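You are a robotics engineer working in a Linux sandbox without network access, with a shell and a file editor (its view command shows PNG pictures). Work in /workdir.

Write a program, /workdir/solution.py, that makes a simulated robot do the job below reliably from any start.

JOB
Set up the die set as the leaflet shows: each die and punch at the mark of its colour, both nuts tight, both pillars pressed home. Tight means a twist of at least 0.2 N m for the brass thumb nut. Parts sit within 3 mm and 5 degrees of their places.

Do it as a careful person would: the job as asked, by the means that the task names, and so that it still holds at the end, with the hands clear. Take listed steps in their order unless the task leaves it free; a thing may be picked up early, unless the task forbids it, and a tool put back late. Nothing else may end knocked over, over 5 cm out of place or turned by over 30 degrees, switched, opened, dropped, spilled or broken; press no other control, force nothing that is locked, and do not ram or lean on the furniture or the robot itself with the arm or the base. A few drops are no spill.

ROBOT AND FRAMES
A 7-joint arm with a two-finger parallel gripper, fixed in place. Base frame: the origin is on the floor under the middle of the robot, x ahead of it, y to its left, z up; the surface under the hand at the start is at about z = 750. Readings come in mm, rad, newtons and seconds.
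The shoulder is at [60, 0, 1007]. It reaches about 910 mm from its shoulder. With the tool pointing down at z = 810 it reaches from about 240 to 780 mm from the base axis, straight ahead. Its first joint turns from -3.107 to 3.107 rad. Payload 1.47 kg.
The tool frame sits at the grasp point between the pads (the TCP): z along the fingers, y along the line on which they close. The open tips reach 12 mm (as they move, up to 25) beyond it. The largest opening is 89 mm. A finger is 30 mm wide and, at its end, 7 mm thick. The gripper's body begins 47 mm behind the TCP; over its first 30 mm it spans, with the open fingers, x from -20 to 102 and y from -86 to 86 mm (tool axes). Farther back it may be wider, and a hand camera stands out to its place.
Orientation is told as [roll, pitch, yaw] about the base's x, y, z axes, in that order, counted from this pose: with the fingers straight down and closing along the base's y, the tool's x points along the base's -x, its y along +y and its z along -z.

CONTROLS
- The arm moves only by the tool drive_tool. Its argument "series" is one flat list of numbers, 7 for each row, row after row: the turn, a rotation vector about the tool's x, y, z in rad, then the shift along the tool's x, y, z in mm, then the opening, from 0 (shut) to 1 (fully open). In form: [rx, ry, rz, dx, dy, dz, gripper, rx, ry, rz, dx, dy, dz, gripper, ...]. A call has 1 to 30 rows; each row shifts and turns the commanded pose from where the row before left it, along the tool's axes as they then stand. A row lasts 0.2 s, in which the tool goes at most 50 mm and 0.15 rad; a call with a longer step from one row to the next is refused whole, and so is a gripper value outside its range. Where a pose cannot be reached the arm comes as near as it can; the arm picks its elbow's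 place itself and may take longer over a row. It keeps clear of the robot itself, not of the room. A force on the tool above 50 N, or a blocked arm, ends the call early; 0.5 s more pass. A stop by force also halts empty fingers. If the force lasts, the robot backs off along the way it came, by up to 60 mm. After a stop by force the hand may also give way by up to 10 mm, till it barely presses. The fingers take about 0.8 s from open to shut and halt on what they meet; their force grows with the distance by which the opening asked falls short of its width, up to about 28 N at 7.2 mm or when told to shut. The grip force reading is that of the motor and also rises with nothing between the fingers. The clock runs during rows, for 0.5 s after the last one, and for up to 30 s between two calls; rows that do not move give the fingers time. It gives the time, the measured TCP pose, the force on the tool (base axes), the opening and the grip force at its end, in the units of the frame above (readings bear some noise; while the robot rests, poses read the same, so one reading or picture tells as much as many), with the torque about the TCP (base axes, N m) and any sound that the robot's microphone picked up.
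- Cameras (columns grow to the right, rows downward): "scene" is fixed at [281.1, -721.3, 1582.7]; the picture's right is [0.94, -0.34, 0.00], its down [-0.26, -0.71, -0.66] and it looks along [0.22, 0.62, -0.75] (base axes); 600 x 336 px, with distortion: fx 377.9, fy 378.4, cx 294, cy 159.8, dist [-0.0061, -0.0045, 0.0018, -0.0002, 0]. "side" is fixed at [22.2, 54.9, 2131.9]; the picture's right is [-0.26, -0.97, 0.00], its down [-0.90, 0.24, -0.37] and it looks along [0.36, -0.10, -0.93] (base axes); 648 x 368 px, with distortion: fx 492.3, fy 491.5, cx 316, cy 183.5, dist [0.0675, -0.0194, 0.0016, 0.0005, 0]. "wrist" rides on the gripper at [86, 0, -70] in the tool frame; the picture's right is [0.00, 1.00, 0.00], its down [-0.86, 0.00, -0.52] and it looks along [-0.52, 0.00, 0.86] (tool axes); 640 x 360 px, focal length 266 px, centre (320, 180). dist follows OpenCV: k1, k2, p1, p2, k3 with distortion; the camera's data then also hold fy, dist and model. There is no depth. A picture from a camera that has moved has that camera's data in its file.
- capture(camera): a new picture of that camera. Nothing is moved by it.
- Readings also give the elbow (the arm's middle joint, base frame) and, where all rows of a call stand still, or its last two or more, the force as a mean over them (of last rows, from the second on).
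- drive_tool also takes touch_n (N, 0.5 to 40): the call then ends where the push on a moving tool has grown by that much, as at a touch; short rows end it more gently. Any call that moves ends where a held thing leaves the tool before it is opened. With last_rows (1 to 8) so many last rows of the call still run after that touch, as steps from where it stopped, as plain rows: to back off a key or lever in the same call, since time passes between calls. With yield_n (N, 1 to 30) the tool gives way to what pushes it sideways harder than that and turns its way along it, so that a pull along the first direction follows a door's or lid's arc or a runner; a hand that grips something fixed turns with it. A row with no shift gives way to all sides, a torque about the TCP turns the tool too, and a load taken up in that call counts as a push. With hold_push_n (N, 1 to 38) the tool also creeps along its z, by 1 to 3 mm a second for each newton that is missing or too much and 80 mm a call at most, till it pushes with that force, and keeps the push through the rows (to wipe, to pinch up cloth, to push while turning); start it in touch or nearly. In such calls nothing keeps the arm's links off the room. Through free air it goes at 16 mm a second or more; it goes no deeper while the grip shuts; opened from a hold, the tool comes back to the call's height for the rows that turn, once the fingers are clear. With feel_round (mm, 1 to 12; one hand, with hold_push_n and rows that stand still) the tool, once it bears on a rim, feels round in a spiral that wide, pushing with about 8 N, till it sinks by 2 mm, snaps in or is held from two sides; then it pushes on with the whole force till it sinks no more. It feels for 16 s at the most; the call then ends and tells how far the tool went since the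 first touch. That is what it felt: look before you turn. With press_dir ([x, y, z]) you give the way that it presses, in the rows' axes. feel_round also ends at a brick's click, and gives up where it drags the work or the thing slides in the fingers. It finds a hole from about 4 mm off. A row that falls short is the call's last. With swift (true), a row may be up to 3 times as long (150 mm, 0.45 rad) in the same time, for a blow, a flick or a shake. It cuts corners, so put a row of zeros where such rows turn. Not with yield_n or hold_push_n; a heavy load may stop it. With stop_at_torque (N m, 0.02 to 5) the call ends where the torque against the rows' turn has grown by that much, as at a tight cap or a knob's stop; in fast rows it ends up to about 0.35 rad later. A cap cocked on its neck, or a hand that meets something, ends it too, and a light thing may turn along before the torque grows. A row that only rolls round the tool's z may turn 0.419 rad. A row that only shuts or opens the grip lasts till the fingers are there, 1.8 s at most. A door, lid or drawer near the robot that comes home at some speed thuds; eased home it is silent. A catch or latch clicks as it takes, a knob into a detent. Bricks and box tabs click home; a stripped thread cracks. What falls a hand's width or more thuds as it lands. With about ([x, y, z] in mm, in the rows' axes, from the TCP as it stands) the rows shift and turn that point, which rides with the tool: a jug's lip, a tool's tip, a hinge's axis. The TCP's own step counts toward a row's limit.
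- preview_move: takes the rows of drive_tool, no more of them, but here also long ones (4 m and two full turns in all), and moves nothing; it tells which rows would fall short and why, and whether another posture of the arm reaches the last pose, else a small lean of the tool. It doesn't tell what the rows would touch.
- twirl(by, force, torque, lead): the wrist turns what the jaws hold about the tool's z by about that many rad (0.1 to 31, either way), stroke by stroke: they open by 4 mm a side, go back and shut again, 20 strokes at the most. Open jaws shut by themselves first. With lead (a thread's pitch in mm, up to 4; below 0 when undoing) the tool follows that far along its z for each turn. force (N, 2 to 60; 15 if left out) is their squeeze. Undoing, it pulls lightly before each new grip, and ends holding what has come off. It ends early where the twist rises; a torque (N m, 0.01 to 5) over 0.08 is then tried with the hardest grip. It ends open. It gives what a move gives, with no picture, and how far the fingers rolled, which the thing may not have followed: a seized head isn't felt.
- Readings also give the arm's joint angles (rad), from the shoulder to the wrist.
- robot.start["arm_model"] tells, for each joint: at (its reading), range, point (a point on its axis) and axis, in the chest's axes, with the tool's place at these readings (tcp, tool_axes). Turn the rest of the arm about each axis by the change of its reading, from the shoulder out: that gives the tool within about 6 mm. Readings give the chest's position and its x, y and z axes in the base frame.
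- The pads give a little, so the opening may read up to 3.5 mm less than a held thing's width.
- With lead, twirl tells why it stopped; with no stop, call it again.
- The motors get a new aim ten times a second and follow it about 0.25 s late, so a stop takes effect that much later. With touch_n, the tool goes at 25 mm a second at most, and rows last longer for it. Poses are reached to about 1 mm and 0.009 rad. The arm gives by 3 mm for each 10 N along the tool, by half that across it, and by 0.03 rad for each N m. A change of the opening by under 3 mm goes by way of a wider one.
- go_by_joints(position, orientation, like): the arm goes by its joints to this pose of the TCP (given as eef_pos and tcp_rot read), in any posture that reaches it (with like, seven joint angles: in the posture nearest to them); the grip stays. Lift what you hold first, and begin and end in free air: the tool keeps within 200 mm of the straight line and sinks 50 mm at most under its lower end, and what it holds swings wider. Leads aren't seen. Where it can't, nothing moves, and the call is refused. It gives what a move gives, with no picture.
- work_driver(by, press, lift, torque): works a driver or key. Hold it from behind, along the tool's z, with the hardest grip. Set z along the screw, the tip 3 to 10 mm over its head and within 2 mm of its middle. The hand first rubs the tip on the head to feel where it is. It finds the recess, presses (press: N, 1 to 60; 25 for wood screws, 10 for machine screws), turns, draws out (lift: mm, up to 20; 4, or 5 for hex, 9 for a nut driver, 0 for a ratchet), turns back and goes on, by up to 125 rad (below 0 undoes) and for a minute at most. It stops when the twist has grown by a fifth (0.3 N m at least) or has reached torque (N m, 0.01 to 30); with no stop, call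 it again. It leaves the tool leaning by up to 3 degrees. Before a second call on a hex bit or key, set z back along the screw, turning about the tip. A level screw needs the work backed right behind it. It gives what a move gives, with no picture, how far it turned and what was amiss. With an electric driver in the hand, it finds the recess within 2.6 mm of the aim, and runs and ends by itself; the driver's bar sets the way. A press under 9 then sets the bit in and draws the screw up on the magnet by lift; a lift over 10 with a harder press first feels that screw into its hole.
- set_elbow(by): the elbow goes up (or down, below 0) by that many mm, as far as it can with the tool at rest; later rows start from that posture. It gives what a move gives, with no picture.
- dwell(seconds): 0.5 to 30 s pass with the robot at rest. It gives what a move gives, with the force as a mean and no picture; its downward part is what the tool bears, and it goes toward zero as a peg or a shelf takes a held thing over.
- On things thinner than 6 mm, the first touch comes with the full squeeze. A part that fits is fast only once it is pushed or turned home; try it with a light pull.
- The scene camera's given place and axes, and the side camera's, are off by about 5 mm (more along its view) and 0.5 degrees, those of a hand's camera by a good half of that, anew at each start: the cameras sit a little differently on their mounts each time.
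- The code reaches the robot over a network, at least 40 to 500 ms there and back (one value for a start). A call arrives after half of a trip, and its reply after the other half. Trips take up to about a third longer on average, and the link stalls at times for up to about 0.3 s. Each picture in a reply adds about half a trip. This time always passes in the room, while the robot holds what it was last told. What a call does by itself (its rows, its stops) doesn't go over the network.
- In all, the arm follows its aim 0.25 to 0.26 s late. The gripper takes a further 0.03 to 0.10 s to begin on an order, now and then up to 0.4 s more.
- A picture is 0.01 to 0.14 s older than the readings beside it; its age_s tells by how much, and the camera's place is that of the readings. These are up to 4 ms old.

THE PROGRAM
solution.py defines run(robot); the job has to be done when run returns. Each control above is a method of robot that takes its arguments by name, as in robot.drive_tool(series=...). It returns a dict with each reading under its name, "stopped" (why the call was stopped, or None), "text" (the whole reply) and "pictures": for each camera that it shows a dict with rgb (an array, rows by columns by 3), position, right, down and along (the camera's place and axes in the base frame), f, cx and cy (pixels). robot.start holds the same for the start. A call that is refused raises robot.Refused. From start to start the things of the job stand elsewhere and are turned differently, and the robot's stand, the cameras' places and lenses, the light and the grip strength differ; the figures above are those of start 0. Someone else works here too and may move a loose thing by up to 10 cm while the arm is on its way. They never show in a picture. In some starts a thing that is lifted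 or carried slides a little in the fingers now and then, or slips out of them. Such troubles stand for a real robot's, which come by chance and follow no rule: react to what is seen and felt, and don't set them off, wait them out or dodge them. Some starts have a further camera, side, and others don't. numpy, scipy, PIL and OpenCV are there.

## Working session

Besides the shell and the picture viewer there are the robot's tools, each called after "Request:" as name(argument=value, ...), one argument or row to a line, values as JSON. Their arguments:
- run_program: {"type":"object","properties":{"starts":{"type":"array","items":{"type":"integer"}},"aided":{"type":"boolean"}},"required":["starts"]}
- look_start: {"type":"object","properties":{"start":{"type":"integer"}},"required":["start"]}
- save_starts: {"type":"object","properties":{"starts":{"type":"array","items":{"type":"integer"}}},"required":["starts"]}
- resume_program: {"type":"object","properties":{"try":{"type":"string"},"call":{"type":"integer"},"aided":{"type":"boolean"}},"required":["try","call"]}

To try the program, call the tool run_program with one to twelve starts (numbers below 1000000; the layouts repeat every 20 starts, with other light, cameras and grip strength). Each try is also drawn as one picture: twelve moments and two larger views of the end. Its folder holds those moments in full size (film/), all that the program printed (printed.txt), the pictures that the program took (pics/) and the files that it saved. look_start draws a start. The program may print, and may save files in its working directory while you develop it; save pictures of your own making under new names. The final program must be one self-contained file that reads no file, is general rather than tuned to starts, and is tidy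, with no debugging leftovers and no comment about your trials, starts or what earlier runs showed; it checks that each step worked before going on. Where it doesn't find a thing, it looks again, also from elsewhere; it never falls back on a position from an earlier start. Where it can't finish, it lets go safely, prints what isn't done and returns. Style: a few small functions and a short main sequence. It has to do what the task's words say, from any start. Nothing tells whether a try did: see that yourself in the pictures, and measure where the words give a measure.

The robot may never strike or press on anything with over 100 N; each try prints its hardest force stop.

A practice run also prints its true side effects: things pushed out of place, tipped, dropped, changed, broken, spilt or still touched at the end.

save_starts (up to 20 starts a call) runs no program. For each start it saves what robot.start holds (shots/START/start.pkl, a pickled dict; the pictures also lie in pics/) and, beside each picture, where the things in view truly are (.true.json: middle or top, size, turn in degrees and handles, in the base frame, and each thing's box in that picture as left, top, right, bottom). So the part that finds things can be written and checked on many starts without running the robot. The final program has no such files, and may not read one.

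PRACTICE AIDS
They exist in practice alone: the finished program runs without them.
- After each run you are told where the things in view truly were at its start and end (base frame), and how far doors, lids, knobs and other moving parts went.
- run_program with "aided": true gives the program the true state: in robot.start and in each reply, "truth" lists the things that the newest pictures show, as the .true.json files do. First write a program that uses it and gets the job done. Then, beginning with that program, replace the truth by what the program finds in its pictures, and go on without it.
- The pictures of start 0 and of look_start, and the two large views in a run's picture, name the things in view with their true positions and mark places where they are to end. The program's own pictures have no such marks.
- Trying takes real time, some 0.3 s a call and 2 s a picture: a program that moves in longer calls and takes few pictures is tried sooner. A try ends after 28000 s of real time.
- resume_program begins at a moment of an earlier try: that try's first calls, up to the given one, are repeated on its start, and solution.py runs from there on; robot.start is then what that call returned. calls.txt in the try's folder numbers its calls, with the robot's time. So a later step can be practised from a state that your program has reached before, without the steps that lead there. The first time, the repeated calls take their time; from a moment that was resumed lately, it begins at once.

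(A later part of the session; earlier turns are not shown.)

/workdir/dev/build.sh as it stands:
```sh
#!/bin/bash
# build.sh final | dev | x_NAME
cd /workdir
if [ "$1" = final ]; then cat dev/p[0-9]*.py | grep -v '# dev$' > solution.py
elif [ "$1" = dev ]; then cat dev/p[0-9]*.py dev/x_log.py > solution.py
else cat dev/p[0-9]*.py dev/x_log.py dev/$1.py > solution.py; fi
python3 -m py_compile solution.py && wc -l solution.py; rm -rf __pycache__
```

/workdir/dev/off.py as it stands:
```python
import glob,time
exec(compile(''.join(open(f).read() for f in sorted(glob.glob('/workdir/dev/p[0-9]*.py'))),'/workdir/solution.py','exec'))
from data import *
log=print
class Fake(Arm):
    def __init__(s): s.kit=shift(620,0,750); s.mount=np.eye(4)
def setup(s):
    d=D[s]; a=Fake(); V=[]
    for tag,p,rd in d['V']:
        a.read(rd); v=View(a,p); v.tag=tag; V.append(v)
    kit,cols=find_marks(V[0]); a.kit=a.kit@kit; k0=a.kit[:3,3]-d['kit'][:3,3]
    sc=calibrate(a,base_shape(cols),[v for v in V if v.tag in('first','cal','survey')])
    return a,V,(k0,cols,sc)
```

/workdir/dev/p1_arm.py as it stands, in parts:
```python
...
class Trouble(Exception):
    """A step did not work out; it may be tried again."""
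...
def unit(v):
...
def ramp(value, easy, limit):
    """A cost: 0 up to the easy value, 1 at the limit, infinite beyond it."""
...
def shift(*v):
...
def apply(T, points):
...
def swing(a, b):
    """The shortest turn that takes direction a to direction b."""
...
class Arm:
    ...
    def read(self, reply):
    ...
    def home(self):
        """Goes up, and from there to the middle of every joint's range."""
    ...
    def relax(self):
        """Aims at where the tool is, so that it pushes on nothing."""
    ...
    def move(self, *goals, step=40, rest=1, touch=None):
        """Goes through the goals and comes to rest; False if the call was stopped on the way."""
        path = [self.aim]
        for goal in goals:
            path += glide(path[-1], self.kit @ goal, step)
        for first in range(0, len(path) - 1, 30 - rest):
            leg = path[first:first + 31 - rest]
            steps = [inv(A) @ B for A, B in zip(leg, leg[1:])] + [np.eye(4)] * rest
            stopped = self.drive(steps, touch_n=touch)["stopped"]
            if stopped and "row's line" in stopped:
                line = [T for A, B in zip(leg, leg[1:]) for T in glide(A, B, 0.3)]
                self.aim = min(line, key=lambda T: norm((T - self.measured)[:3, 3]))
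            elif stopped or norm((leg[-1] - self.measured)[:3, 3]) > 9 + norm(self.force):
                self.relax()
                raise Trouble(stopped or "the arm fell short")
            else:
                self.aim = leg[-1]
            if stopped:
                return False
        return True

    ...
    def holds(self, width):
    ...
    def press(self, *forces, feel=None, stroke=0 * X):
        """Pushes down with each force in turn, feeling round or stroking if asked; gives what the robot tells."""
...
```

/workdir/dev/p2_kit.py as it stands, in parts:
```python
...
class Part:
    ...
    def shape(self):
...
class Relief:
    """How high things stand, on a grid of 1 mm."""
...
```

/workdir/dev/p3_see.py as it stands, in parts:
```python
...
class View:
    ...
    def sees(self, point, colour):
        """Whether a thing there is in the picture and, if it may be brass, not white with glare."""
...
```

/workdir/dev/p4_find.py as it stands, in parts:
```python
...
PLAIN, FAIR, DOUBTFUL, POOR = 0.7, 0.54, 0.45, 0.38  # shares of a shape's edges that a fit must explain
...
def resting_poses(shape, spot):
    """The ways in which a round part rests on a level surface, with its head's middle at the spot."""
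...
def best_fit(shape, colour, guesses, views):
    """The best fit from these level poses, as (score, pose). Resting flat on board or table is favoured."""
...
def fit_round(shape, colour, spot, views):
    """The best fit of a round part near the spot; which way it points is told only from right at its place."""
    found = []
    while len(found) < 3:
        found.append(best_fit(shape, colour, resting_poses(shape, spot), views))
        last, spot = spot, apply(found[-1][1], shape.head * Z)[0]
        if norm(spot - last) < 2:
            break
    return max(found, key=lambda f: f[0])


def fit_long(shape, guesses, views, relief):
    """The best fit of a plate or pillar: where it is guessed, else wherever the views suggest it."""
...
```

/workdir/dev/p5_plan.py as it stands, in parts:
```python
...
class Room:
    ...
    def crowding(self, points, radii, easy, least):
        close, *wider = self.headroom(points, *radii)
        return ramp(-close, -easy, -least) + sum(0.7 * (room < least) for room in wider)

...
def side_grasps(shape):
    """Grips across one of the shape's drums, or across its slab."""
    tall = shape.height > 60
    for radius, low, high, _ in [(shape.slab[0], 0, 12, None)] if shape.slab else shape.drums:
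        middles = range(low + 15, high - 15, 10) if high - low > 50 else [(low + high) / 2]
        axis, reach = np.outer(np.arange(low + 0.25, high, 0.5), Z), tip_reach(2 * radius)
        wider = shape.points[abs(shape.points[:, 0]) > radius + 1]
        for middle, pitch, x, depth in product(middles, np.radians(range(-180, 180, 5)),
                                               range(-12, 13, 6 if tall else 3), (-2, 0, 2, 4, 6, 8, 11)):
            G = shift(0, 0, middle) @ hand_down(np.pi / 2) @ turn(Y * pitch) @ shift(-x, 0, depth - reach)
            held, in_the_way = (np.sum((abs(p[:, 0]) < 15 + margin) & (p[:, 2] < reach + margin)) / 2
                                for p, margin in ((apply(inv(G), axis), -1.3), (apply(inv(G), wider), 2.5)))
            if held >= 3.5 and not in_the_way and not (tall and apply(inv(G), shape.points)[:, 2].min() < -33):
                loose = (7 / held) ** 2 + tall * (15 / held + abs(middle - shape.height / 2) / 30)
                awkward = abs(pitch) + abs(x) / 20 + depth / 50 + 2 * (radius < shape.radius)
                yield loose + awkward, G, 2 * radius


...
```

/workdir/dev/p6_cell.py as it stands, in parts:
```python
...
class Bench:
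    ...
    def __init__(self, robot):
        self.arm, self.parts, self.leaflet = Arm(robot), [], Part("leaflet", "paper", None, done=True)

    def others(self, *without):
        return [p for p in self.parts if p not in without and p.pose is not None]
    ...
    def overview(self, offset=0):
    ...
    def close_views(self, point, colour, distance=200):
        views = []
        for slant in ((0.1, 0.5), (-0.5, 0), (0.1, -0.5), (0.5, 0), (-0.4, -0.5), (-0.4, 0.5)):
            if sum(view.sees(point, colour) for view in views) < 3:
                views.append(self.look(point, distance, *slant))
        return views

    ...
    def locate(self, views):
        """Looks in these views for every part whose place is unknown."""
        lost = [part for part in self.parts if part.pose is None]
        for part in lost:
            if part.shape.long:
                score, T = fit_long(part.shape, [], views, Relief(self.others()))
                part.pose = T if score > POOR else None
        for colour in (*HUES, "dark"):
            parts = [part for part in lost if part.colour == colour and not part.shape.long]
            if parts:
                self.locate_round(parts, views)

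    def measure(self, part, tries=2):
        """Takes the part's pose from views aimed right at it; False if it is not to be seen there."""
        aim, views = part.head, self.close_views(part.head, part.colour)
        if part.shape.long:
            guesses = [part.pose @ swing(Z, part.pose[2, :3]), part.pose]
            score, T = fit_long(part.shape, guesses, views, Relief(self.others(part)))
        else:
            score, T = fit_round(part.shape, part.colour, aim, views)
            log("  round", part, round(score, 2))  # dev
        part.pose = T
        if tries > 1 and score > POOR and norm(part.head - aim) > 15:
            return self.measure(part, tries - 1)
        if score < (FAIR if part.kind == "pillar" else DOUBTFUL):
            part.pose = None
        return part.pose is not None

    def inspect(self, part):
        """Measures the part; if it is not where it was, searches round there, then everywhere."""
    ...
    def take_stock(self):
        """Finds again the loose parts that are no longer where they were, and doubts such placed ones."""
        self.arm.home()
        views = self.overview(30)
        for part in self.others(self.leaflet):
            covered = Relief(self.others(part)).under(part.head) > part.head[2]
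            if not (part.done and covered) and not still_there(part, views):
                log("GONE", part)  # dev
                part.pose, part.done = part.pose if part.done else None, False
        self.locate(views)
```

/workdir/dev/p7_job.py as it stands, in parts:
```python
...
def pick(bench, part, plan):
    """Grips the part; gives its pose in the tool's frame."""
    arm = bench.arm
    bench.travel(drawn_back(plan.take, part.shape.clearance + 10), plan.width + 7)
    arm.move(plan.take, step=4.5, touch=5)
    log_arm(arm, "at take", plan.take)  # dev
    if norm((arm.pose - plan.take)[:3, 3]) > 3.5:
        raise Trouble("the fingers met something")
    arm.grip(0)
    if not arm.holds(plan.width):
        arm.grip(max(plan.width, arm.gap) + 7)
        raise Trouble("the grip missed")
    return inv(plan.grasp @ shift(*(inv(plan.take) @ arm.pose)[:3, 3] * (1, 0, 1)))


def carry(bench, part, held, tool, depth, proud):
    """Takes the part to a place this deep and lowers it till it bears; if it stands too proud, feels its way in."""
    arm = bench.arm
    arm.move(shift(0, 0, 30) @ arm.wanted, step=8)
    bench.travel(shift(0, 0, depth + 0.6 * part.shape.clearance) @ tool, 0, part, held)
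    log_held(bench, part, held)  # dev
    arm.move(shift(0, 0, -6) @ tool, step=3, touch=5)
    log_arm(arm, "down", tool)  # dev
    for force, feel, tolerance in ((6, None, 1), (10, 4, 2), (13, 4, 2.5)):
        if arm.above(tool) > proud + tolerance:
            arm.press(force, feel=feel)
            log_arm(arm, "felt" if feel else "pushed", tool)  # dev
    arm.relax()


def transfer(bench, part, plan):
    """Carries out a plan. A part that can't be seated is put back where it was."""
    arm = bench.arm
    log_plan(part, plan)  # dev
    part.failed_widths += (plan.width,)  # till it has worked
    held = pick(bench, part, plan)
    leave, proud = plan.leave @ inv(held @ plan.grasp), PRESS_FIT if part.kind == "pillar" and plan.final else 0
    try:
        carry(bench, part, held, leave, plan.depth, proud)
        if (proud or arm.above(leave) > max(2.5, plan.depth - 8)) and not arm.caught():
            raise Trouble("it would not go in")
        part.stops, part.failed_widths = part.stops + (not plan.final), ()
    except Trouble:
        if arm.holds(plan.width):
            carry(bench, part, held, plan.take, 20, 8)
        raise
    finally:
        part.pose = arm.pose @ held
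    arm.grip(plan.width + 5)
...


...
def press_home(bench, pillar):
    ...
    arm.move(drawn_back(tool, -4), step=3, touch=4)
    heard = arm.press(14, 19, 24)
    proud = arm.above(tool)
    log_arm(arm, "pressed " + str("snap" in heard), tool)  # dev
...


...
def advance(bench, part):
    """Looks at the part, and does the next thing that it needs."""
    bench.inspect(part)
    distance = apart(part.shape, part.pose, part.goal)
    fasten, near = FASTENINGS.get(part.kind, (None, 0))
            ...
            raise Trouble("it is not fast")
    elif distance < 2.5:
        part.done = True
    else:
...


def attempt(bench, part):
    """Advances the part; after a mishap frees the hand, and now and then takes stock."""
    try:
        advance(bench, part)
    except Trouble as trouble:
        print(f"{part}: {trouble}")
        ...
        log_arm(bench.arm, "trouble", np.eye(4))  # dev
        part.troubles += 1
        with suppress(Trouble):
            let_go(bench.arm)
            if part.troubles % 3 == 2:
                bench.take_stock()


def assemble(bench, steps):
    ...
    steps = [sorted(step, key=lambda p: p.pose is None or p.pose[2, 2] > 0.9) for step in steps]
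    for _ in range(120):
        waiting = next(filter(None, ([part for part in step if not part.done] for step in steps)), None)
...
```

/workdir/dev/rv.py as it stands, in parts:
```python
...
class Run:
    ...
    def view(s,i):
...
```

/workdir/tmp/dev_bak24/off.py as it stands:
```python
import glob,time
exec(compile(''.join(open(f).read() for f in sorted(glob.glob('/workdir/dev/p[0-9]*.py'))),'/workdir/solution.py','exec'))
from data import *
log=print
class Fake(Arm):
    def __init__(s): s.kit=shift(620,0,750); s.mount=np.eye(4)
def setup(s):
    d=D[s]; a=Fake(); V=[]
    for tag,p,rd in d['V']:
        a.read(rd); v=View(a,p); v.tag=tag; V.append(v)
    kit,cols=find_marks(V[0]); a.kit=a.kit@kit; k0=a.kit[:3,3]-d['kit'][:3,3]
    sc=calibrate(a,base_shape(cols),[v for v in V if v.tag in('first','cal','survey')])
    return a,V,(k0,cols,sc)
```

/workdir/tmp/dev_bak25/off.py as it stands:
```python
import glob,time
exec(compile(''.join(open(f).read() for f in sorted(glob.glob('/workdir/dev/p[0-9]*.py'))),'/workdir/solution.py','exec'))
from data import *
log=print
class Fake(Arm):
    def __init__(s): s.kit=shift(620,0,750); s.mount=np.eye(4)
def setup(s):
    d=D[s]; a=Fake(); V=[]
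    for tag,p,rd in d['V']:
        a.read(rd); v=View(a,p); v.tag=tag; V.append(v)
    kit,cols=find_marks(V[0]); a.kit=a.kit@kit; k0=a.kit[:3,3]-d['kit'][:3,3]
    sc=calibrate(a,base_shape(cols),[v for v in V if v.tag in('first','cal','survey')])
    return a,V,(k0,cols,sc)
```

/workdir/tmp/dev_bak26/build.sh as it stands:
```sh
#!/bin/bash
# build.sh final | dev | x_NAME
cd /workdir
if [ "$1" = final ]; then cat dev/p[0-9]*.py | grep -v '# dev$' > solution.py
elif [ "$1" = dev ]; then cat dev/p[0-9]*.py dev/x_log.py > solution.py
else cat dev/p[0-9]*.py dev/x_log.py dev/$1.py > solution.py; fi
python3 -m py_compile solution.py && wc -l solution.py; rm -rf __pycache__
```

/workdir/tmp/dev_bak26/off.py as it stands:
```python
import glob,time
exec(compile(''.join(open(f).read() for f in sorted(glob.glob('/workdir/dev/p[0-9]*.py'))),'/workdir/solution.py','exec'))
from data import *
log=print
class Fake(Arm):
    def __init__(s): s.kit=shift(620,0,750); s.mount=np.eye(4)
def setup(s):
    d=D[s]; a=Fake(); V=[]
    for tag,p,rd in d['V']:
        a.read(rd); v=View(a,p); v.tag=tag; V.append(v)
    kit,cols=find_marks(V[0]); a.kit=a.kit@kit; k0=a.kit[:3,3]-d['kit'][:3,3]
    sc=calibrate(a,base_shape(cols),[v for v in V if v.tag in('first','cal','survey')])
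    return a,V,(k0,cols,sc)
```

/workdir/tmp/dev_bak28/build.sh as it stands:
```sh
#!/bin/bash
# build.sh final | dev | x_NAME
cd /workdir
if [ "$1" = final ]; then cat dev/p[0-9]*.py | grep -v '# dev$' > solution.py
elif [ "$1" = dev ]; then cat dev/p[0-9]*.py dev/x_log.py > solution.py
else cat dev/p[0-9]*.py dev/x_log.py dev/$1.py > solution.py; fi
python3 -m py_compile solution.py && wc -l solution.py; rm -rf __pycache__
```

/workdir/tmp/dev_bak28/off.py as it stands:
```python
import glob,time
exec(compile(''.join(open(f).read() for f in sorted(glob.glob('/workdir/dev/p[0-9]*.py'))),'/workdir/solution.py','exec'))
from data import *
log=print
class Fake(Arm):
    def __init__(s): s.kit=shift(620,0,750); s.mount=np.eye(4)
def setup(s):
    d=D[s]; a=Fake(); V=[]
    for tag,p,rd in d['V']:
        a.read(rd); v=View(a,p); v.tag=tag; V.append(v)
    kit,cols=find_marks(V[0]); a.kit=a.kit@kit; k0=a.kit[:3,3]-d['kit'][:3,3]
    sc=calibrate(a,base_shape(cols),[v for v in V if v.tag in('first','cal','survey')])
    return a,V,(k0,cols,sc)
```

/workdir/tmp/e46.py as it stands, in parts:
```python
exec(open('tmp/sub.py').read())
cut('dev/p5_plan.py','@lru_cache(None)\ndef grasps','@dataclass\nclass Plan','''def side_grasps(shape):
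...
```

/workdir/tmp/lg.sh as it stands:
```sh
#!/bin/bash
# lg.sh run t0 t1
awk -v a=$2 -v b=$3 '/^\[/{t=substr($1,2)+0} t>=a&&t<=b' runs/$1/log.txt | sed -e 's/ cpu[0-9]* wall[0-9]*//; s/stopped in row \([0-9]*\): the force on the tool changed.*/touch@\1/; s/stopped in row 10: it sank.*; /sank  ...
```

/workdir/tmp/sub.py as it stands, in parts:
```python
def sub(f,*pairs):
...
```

View /workdir/tmp/v.png

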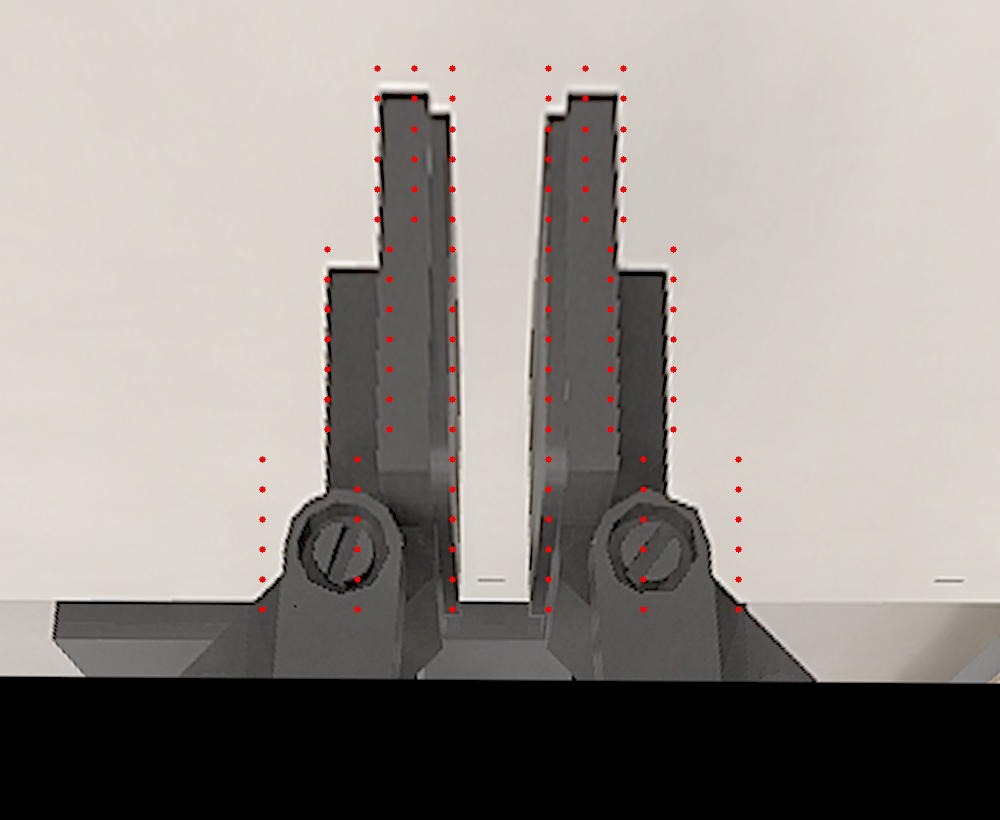

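```bash
cd /workdir; cat tmp/sub.py; (OMP_NUM_THREADS=1 python3 tmp/t4.py 0 1 2 3 4 5 6 7 8 > tmp/o1.txt 2>&1 & OMP_NUM_THREADS=1 python3 tmp/t4.py 9 11 12 14 15 16 17 18 19 > tmp/o2.txt 2>&1 & sleep 20
cat > tmp/e50.py <<'E'
exec(open('tmp/sub.py').read())
sub('p1_arm','''        path = [self.aim]
        for goal in goals:''','''        path, gap = [self.aim], self.gap
        for goal in goals:''','''            if stopped:
                return False
''','''            if self.opening == 0 and 5 < self.gap < gap - 5:
                raise Trouble("it slid in the fingers")
            if stopped:
                return False
''')
sub('p4_find','''        if norm(spot - last) < 2:
            break
''','''        if norm(spot - last) < 2:
            break
    if all(score < PLAIN for score, _ in found):
        found += [best_fit(shape, colour, [T], views) for T in resting_poses(shape, spot)]
''')
sub('p5_plan','''        return ramp(-close, -easy, -least) + sum(0.7 * (room < least) for room in wider)''',
'''        return ramp(-close, -easy, -least) + sum(max(0.7, 3 / r) * (room < least) for r, room in zip(radii[1:], wider))''',
'''            held, in_the_way = (np.sum((abs(p[:, 0]) < 15 + margin) & (p[:, 2] < reach + margin)) / 2
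                                for p, margin in ((apply(inv(G), axis), -1.3), (apply(inv(G), wider), 2.5)))
            if held >= 3.5 and not in_the_way and not (tall and apply(inv(G), shape.points)[:, 2].min() < -33):
                loose = (7 / held) ** 2''','''            held, in_the_way = within(G, axis, 13.7, reach - 2.8) / 2, within(G, wider, 17.5, reach + 2.5)
            if held >= 3 and not in_the_way and not (tall and apply(inv(G), shape.points)[:, 2].min() < -33):
                loose = (6 / held) ** 2''',
'''    """Grips across one of the shape's drums, or across its slab."""
''','''    """Grips across one of the shape's drums, or across its slab."""
    def within(tool, points, half_width, length):
        x, _, z = apply(inv(tool), points).T
        return np.sum((abs(x) < half_width) & (z < length))
''')
sub('p6_cell','''        views = []
        for slant in ((0.1, 0.5), (-0.5, 0), (0.1, -0.5), (0.5, 0), (-0.4, -0.5), (-0.4, 0.5)):
            if sum(view.sees(point, colour) for view in views) < 3:
''','''        """At least three good views of the point, not all from one plane."""
        views = []
        for slant in ((0.1, 0.5), (-0.5, 0), (0.1, -0.5), (0.55, 0), (-0.4, -0.5), (-0.4, 0.5)):
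            sights = [unit(view.pose[:3, 3] - point) for view in views if view.sees(point, colour)]
            if len(sights) < 3 or len(views) == 3 and abs(np.linalg.det(sights)) < 0.1:
''','''                score, T = fit_long(part.shape, [], views, Relief(self.others()))''',
'''                score, T = fit_long(part.shape, [part.goal] if part.shape.slab else [], views, Relief(self.others()))''',
'''(FAIR if part.kind == "pillar" else DOUBTFUL)''','''(FAIR if part.shape.long else DOUBTFUL)''')
sub('p7_job','''    arm.move(plan.take, step=4.5, touch=5)
''','''    untouched = arm.move(plan.take, step=4.5, touch=5)
''','''[:3, 3]) > 3.5:''','''[:3, 3]) > (3.5 if untouched else 1.2):''',
'''def carry(bench, part, held, tool, depth, proud):''','''def lift(arm, part, held):
    """Lifts the part without forcing it. A plate that is cocked on its pins is levelled first."""
    pose = arm.wanted @ held
    if part.shape.slab and norm((pose - part.goal)[:2, 3]) < 6:
        pose = pose @ swing(Z, pose[2, :3])
    if not arm.move(pose @ inv(held), shift(0, 0, 30) @ pose @ inv(held), step=5, touch=12):
        raise Trouble("it is stuck")


def carry(bench, part, held, tool, depth, proud):''',
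'''    arm.move(shift(0, 0, 30) @ arm.wanted, step=8)
''','''    lift(arm, part, held)
''','''  # dev
    arm.relax()

''','''  # dev
        if norm((arm.pose - tool)[:2, 3]) > 9:
            raise Trouble("it slid past its place")
    arm.relax()

''','''        if arm.holds(plan.width):
            carry(''','''        if arm.gap > 5:
            carry(''',
'''    heard = arm.press(14, 19, 24)
''','''    heard = arm.press(9, 14, 19, 24, stroke=-unit(arm.measured[:3, 3] * (1, 1, 0)))  # the arm gives outward
''','''    elif distance < 2.5:
        part.done''','''    elif distance < (3.5 if part.shape.slab else 2.5):
        part.done''')
E
wait; python3 tmp/e50.py; cat tmp/o1.txt tmp/o2.txt > tmp/plan_old.txt; cut -c1-420 tmp/plan_old.txt)
```

```text
def sub(f,*pairs):
    s=open(f).read()
    for a,b in zip(pairs[::2],pairs[1::2]):
        assert a in s,(f,a); s=s.replace(a,b)
    open(f,'w').write(s)
def cut(f,a,b,new):
    s=open(f).read(); i=s.index(a); j=s.index(b,i) if b else len(s); open(f,'w').write(s[:i]+new+s[j:])
0 green die 8.8 w24.8 [65, 27, 65] STOP[-250  250    0    1] 4s | red punch 13.2 w23.4 [80, 1, 1] STOP[-120  276   17    0] 3s 15
1 yellow die 8.8 w24.8 [65, 27, 65] STOP[-250   90    0    1] 4s | red punch 5.8 w23.4 [50, 29, 50] d6 1s 9
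2 NONE spacer [ 104. -230.    9.] [0. 0. 1.] | pillar 3.1 w14 [5, 5, 5] STOP[-250 -240    0    1] 3s | nut 14.4 w25.4 [115, 65, 25] STOP[-100 -297   28    0] 2s 10
3 spacer 6.0 w20 [60, 60, 60] d0 2s | sleeve 7.6 w21.6 [50, 40, 50] STOP[-120  330   15    1] 2s 8
4  4
5 blue die 8.8 w24.8 [65, 27, 65] STOP[-140  240   12    1] 3s | spacer 7.2 w20 [60, 30, 60] d9 1s | red punch 10.8 w23.4 [70, 9, 9] STOP[-120  226   17    0] 2s 11
6 yellow die 9.3 w24.8 [95, 5, 5] STOP[-270  185   13    0] 4s | yellow die 7.2 w24.8 [30, 60, 30] d9 3s | blue die 9.0 w24.8 [90, 0, 0] STOP[-250  345   13    0] 4s | blue die 7.8 w24.8 [65, 25, 65] d6 3s | red punch 15.2 w13.399999999999999 [90, 23, 11] STOP[-120  226   17    0] 1s 20
7 green die 9.1 w24.8 [90, 0, 0] STOP[-120  165   25    0] 4s | green die 7.3 w24.8 [40, 50, 40] d9 3s | blue die 8.4 w24.8 [65, 27, 65] STOP[-250  330    0    1] 4s | nut 9.4 w25.4 [95, 5, 5] STOP[-100 -283   25    0] 2s | sleeve 9.7 w21.6 [75, 18, 15] STOP[-120  342   23    0] 3s | sleeve 5.6 w21.6 [65, 25, 65] d3 2s | yellow punch 12.9 w23.4 [115, 37, 36] STOP[-120  206   17    0] 3s 25
8  5
9 sleeve 8.6 w21.6 [70, 20, 20] STOP[-120  342   23    0] 2s | red punch 6.9 w23.4 [65, 17, 65] d3 2s 13
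11 yellow die 9.1 w24.8 [90, 0, 0] STOP[-120  275   25    0] 4s | yellow die 7.6 w24.8 [40, 50, 40] d9 3s | red punch 15.1 w13.399999999999999 [90, 11, 11] STOP[-120  226   17    0] 1s 12
12 green die 9.2 w24.8 [90, 7, 0] STOP[-270  295   13    0] 3s | green die 10.1 w24.8 [65, 27, 65] STOP[-250  330    0    1] 3s | sleeve 9.5 w21.6 [65, 30, 25] STOP[-120  322   23    0] 2s | sleeve 5.9 w21.6 [45, 45, 45] d3 2s | sleeve 9.6 w21.6 [65, 25, 25] STOP[-120  322   23    0] 2s | sleeve 7.9 w21.6 [55, 35, 55] d3 2s | red punch 7.9 w23.4 [65, 14, 65] d0 2s 19
14 yellow die 9.2 w24.8 [85, 5, 5] STOP[-130  215   25    0] 4s | yellow die 7.2 w24.8 [30, 60, 30] d9 3s | spacer 7.2 w20 [60, 30, 60] d9 1s | sleeve 12.9 w21.6 [75, 15, 15] STOP[-120  272   23    0] 2s | sleeve 5.1 w21.6 [35, 55, 35] d3 2s | red punch 15.4 w12 [80, 10, 1] STOP[-120  286   17    0] 2s 17
15 yellow die 9.1 w24.8 [90, 0, 0] STOP[-120  215   25    0] 4s | yellow die 6.9 w24.8 [40, 50, 40] d9 3s | green die 9.1 w24.8 [85, 5, 5] STOP[-120  255   25    0] 4s | green die 7.4 w24.8 [35, 55, 35] d9 3s | sleeve 8.6 w21.6 [75, 18, 15] STOP[-120  268   23    0] 3s 21
16 NONE spacer [ 111. -262.    8.] [-0.24  0.97  0.  ] | pillar 3.5 w14 [5, 5, 5] STOP[-250 -240    0    1] 3s | spacer 17.3 w18 [90, 20, 0] STOP[-120  249   22    0] 2s | sleeve 9.5 w21.6 [85, 11, 5] STOP[-120  318   23    0] 3s | sleeve 5.7 w21.6 [45, 45, 45] d3 2s 15
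17 spacer 10.2 w20 [80, 10, 10] STOP[-120  149   22    0] 2s | spacer 5.5 w20 [35, 55, 35] d6 2s | red punch 9.7 w23.4 [65, 17, 65] d0 2s 11
18 green die 8.2 w24.8 [65, 25, 65] STOP[-270  330    0    1] 4s | spacer 9.3 w20 [85, 1, 5] STOP[-110   -1   22    0] 2s | spacer 5.1 w20 [35, 55, 35] d6 2s 14
19 red punch 8.5 w23.4 [55, 26, 55] d3 3s 8Traceback (most recent call last):
  File "/workdir/tmp/e50.py", line 2, in <module>
    sub('p1_arm','''        path = [self.aim]
    ~~~^^^^^^^^^^^^^^^^^^^^^^^^^^^^^^^^^^^^^^
            for goal in goals:''','''        path, gap = [self.aim], self.gap
            ^^^^^^^^^^^^^^^^^^^^^^^^^^^^^^^^^^^^^^^^^^^^^^^^^^^^^^^^^^^^^^^^^
    ...<5 lines>...
                    return False
                    ^^^^^^^^^^^^
    ''')
    ^^^^
  File "<string>", line 2, in sub
FileNotFoundError: [Errno 2] No such file or directory: 'p1_arm'
```

```bash
cd /workdir; cat > tmp/sub.py <<'E'
def _f(f): return f if '.' in f else f'/workdir/dev/{f}.py'
def sub(f,*pairs):
    f=_f(f); s=open(f).read()
    for a,b in zip(pairs[::2],pairs[1::2]):
        assert a in s,(f,a); s=s.replace(a,b)
    open(f,'w').write(s)
def cut(f,a,b,new):
    f=_f(f); s=open(f).read(); i=s.index(a); j=s.index(b,i) if b else len(s); open(f,'w').write(s[:i]+new+s[j:])
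E
python3 tmp/e50.py; cat > tmp/allplans.sh <<'E'
cd /workdir; OMP_NUM_THREADS=1 python3 tmp/t4.py 0 1 2 3 4 5 6 7 8 > tmp/o1.txt 2>&1 & OMP_NUM_THREADS=1 python3 tmp/t4.py 9 11 12 14 15 16 17 18 19 > tmp/o2.txt 2>&1; wait; cat tmp/o1.txt tmp/o2.txt | sed -e 's/STOP\[[^]]* \([0-9]\)\]/S\1/g; s/ [0-9]*s |/ |/g; s/99999*//g; s/, /,/g'
E
bash tmp/allplans.sh
```

```text
0 green die 8.9 w24.8 [90,0,0] S0 | green die 8.4 w24.8 [40,50,40] d9 | red punch 13.0 w23.4 [85,6,6] S0 3s 21
1 yellow die 9.0 w24.8 [85,5,5] S0 | yellow die 7.9 w24.8 [40,50,40] d9 | red punch 6.7 w23.4 [50,29,50] d3 2s 13
2 NONE spacer [ 104. -230.    9.] [0. 0. 1.] | pillar 3.1 w14 [5,5,5] S1 | nut 17.3 w25.4 [115,65,25] S0 2s 12
3 spacer 6.2 w20 [60,60,60] d0 | sleeve 8.3 w21.6 [50,40,50] S1 2s 10
4  5
5 blue die 9.1 w24.8 [85,5,5] S0 | blue die 7.8 w24.8 [65,25,65] d9 | spacer 8.2 w20 [60,30,60] d9 | red punch 10.6 w23.4 [80,10,1] S0 2s 15
6 yellow die 9.2 w24.8 [95,5,5] S0 | yellow die 7.3 w24.8 [30,60,30] d9 | blue die 9.0 w24.8 [90,0,0] S0 | blue die 8.4 w24.8 [65,25,65] d9 | red punch 15.2 w13.3 [90,23,11] S0 1s 20
7 green die 9.6 w24.8 [100,10,10] S0 | green die 8.4 w24.8 [30,61,30] d9 | blue die 9.0 w24.8 [65,27,65] S1 | nut 9.3 w25.4 [95,5,5] S0 | sleeve 9.9 w21.6 [65,25,25] S0 | yellow punch 13.1 w23.4 [115,37,36] S0 2s 23
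8  6
9 sleeve 8.7 w21.6 [70,20,20] S0 | red punch 7.8 w23.4 [60,19,60] d6 3s 15
11 yellow die 9.0 w24.8 [90,0,0] S0 | yellow die 8.2 w24.8 [40,50,40] d9 | red punch 15.1 w13.3 [90,11,11] S0 2s 14
12 green die 8.9 w24.8 [95,2,5] S0 | green die 10.7 w24.8 [65,27,65] S1 | sleeve 9.6 w21.6 [65,30,25] S0 | sleeve 6.4 w21.6 [45,45,45] d3 | sleeve 9.7 w21.6 [65,25,25] S0 | sleeve 9.3 w21.6 [45,45,45] d3 | red punch 8.7 w23.4 [65,14,65] d0 2s 22
14 yellow die 9.1 w24.8 [85,5,5] S0 | yellow die 7.3 w24.8 [30,60,30] d9 | spacer 9.0 w20 [60,30,60] d9 | sleeve 16.1 w21.6 [45,46,45] S1 | red punch 15.5 w12 [80,10,1] S0 2s 16
15 yellow die 9.0 w24.8 [90,0,0] S0 | yellow die 7.5 w24.8 [40,50,40] d9 | green die 8.9 w24.8 [90,0,0] S0 | green die 7.8 w24.8 [35,55,35] d9 | sleeve 8.6 w21.6 [85,8,5] S0 | sleeve 5.2 w21.6 [30,60,30] d3 1s 21
16 NONE spacer [ 111. -262.    8.] [-0.24  0.97  0.  ] | pillar 3.5 w14 [5,5,5] S1 | spacer 17.4 w18 [90,20,0] S0 | sleeve 9.8 w21.6 [90,10,0] S0 | sleeve 6.3 w21.6 [45,45,45] d3 1s 14
17 spacer 10.2 w20 [80,10,10] S0 | spacer 5.8 w20 [30,60,30] d9 | red punch 10.3 w23.4 [60,21,60] d-0 2s 10
18 green die 8.8 w24.8 [65,27,65] S1 | spacer 9.1 w20 [85,9,5] S0 | spacer 5.4 w20 [35,55,35] d6 1s 12
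19 red punch 8.7 w23.4 [80,1,1] S0 | striker plate 5.3 w44 [25,29,25] d0 0s 9
```

```bash
cd /workdir; for d in runs/02[13568]_start*; do g=$(grep -B1 GONE $d/log.txt | grep GONE | cut -c6- | tr '\n' ','); n=$(grep TROUBLE $d/log.txt | wc -l); [ -n "$g" ] && echo "$(basename $d) $n: $g" | cut -c1-250; done; grep -c . runs/028_start114/log.txt; tmp/lg.sh 028_start114 1450 1560
```

```text
021_start73 3: yellow die,
023_start72 11: green die,
025_start90 2: green punch,
026_start106 10: red punch,red punch,red punch,
026_start109 5: nut,
028_start119 14: striker plate,guide plate,red punch,yellow punch,green punch,blue punch,red punch,yellow punch,green punch,blue punch,sleeve,sleeve,sleeve,sleeve,sleeve,sleeve,sleeve,sleeve,
225
[1460s p125] sleeve inspect [-120.2 246.6 23. ] tilt 90
 plan 5.3 w 21.6 pitch 35.0 lean 55.0 35.0 to [ 0. -54. 69.] 1.0
 at take 1475.8 [-0.2 -0. 0.6] F [ 0.5 -0.5 -0.2] gap 28.2 
TROUBLE sleeve stopped in row 19: the held thing left the tool; the commanded pose is now the measured one
 round sleeve 0
FLIPPED [1.909, -0.286, -1.979, 2.07, 0.328, 0.852, -0.44]
 lumps orange [([-137.0, 133.0, 23.0], {'sleeve': 0.88})]
 round sleeve 0.98
[1536s p134] sleeve inspect [-148.9 128.9 23. ] tilt 90
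 plan 6.2 w 21.6 pitch 65.0 lean 25.0 65.0 to [ 0. -54. 69.] 1.0
 at take 1545.9 [ 0.1 0.5 -0.9] F [ 0.9 -0.1 0.3] gap 28.8 
 down 1561.9 [ 0.3 0.1 -0.2] F [-0.4 0. -0.6] gap 20.5 touch@10
 round sleeve 0.75
```

```bash
cd /workdir; cat > tmp/e51.py <<'E'
exec(open('tmp/sub.py').read())
sub('p6_cell','''Part("leaflet", "paper", None, done=True)
''','''Part("leaflet", "paper", None, done=True)
        self.upset = False  # whether a mishap may have moved things
''','''        self.arm.home()
        views = self.overview(30)
''','''        self.upset, views = False, self.overview(30)
''')
sub('p7_job','''    """Looks at the part, and does the next thing that it needs."""
    bench.inspect(part)
''','''    """Does the next thing that the part needs."""
''','''    """Advances the part; after a mishap frees the hand, and now and then takes stock."""
    try:
        advance(bench, part)
''','''    """Looks at the part and advances it. After a mishap the hand is freed, and next time stock is taken instead."""
    try:
        bench.inspect(part)
        if bench.upset:
            bench.take_stock()
        else:
            advance(bench, part)
''','''        part.troubles += 1
''','''        part.troubles, bench.upset = part.troubles + 1, True
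''','''            if part.troubles % 3 == 2:
                bench.take_stock()
''','''            bench.arm.home()
''','range(120)','range(150)')
E
python3 tmp/e51.py; cat dev/mock.py | head -80; dev/build.sh dev; OMP_NUM_THREADS=1 timeout 560 python3 -u dev/mock.py | tail
```

```text
# smoke test of solution.py: perfect arm, recorded pictures (nearest camera pose), stubbed close measurement
import sys,os,json,glob,numpy as np,runpy,time
from PIL import Image
from scipy.spatial.transform import Rotation as R
RUN='/workdir/runs/'+(sys.argv[1] if len(sys.argv)>1 else '018_start51')
os.makedirs('/tmp/mock',exist_ok=True); os.chdir('/tmp/mock'); os.system('rm -f *')
G={'__name__':'__main__'}; exec(compile(open('/workdir/solution.py').read(),'/workdir/solution.py','exec'),G)
F=sorted(glob.glob(RUN+'/pics/*wrist.json'),key=lambda f:int(f.split('/')[-1].split('_')[0]))[1:]
rng=np.random.default_rng(1)
class Robot:
    class Refused(Exception): pass
    def __init__(s): s.T=G['shift'](392,0,1065)@G['hand_down'](0); s.gap=88.7; s.t=0; s.n=0; s.w=0; s.start=s.r()
    def r(s,stopped=None,text=''):
        s.t+=1
        return {'t':s.t,'eef_pos':s.T[:3,3].tolist(),'tcp_rot':R.from_matrix((s.T@G['hand_down'](0))[:3,:3]).as_euler('xyz').tolist(),'finger_gap':s.gap,'ft_force':[0,0,0],'ft_torque':[0,0,0],'joint angles':[0,0,rng.random()*.4,1.6,0,1.6,0],'stopped':stopped,'text':text}
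    def drive_tool(s,series,touch_n=None,hold_push_n=None,feel_round=None,press_dir=None,yield_n=None):
        json.dumps([series,touch_n,hold_push_n,feel_round,press_dir]); A=np.reshape(series,(-1,7)); assert 1<=len(A)<=30
        for a in A:
            assert (np.linalg.norm(a[:3])<=.15 or abs(a[[0,1,3,4,5]]).max()<1e-9) and np.linalg.norm(a[3:6])<=50 and 0<=a[6]<=1,a
            s.T=s.T@G['shift'](*a[3:6])@G['turn'](a[:3])
        if hold_push_n==14: s.T[2,3]+=4
        if A[-1,6]>0: s.w=0
        s.gap=max(s.w,A[-1,6]*88.8); return s.r(text='heard: snap')
    def go_by_joints(s,position,orientation,like):
        json.dumps([position,orientation,like]); s.T=G['shift'](*position); s.T[:3,:3]=R.from_euler('xyz',orientation).as_matrix(); s.T=s.T@G['hand_down'](0); return s.r()
    def set_elbow(s,by): return s.r()
    def twirl(s,by,lead,torque,force=15): s.gap=39; return s.r('the twist at the wrist rose to the torque asked for' if rng.random()<.5 else None)
    def capture(s,camera):
        f=F[s.n%30]; s.n+=1; p=json.load(open(f)); p['rgb']=np.array(Image.open(f[:-4]+'png').convert('RGB'))
        Rm=np.transpose([p[k] for k in("right","down","along")]); B.arm.measured=B.arm.measured.copy(); B.arm.measured[:3,3]=np.array(p['position'])+Rm@np.linalg.inv(G['CAMERA'])[:3,3]
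        return {'pictures':{'wrist':p}}
rob=Robot(); Bench,Arm=G['Bench'],G['Arm']
_i=Bench.__init__
def init(s,r):
    global B; B=s; _i(s,r)
Bench.__init__=init
_m=Bench.measure; seen=set()
def measure(s,part,tries=2):
    if tries<2: return _m(s,part,tries)
    if part.kind not in seen: seen.add(part.kind); T=part.pose; _m(s,part); part.pose=T
    for up in (0,7.5):
        g=G['shift'](0,0,up)@part.goal
        if np.linalg.norm((part.head-g[:3,3])[:2])<3 and (part.kind!='nut' or up or part.pose is part.goal): part.pose=g; break
    return True
Bench.measure=measure
_p=G['pick']; _g=Arm.grip; N=[0]
def pick(b,part,plan):
    N[0]+=1; b.arm.w=0 if N[0] in(2,3) else plan.width; return _p(b,part,plan)
def grip(s,o):
    if o==0: rob.w=s.w
    _g(s,o)
_c=G['come_down_on']
def cdo(b,part,*a): b.arm.w=25.4; return _c(b,part,*a)
G['come_down_on']=cdo
_k=Arm.caught; Arm.caught=lambda s:_k(s) or True
G['pick']=pick; Arm.grip=grip
t=time.time(); G['run'](rob); print('calls',rob.t,'pictures',rob.n,round(time.time()-t),'s')
1421 solution.py
yellow die: the grip missed
yellow die: the grip missed
The die set is put together.
calls 626 pictures 111 164 s
```

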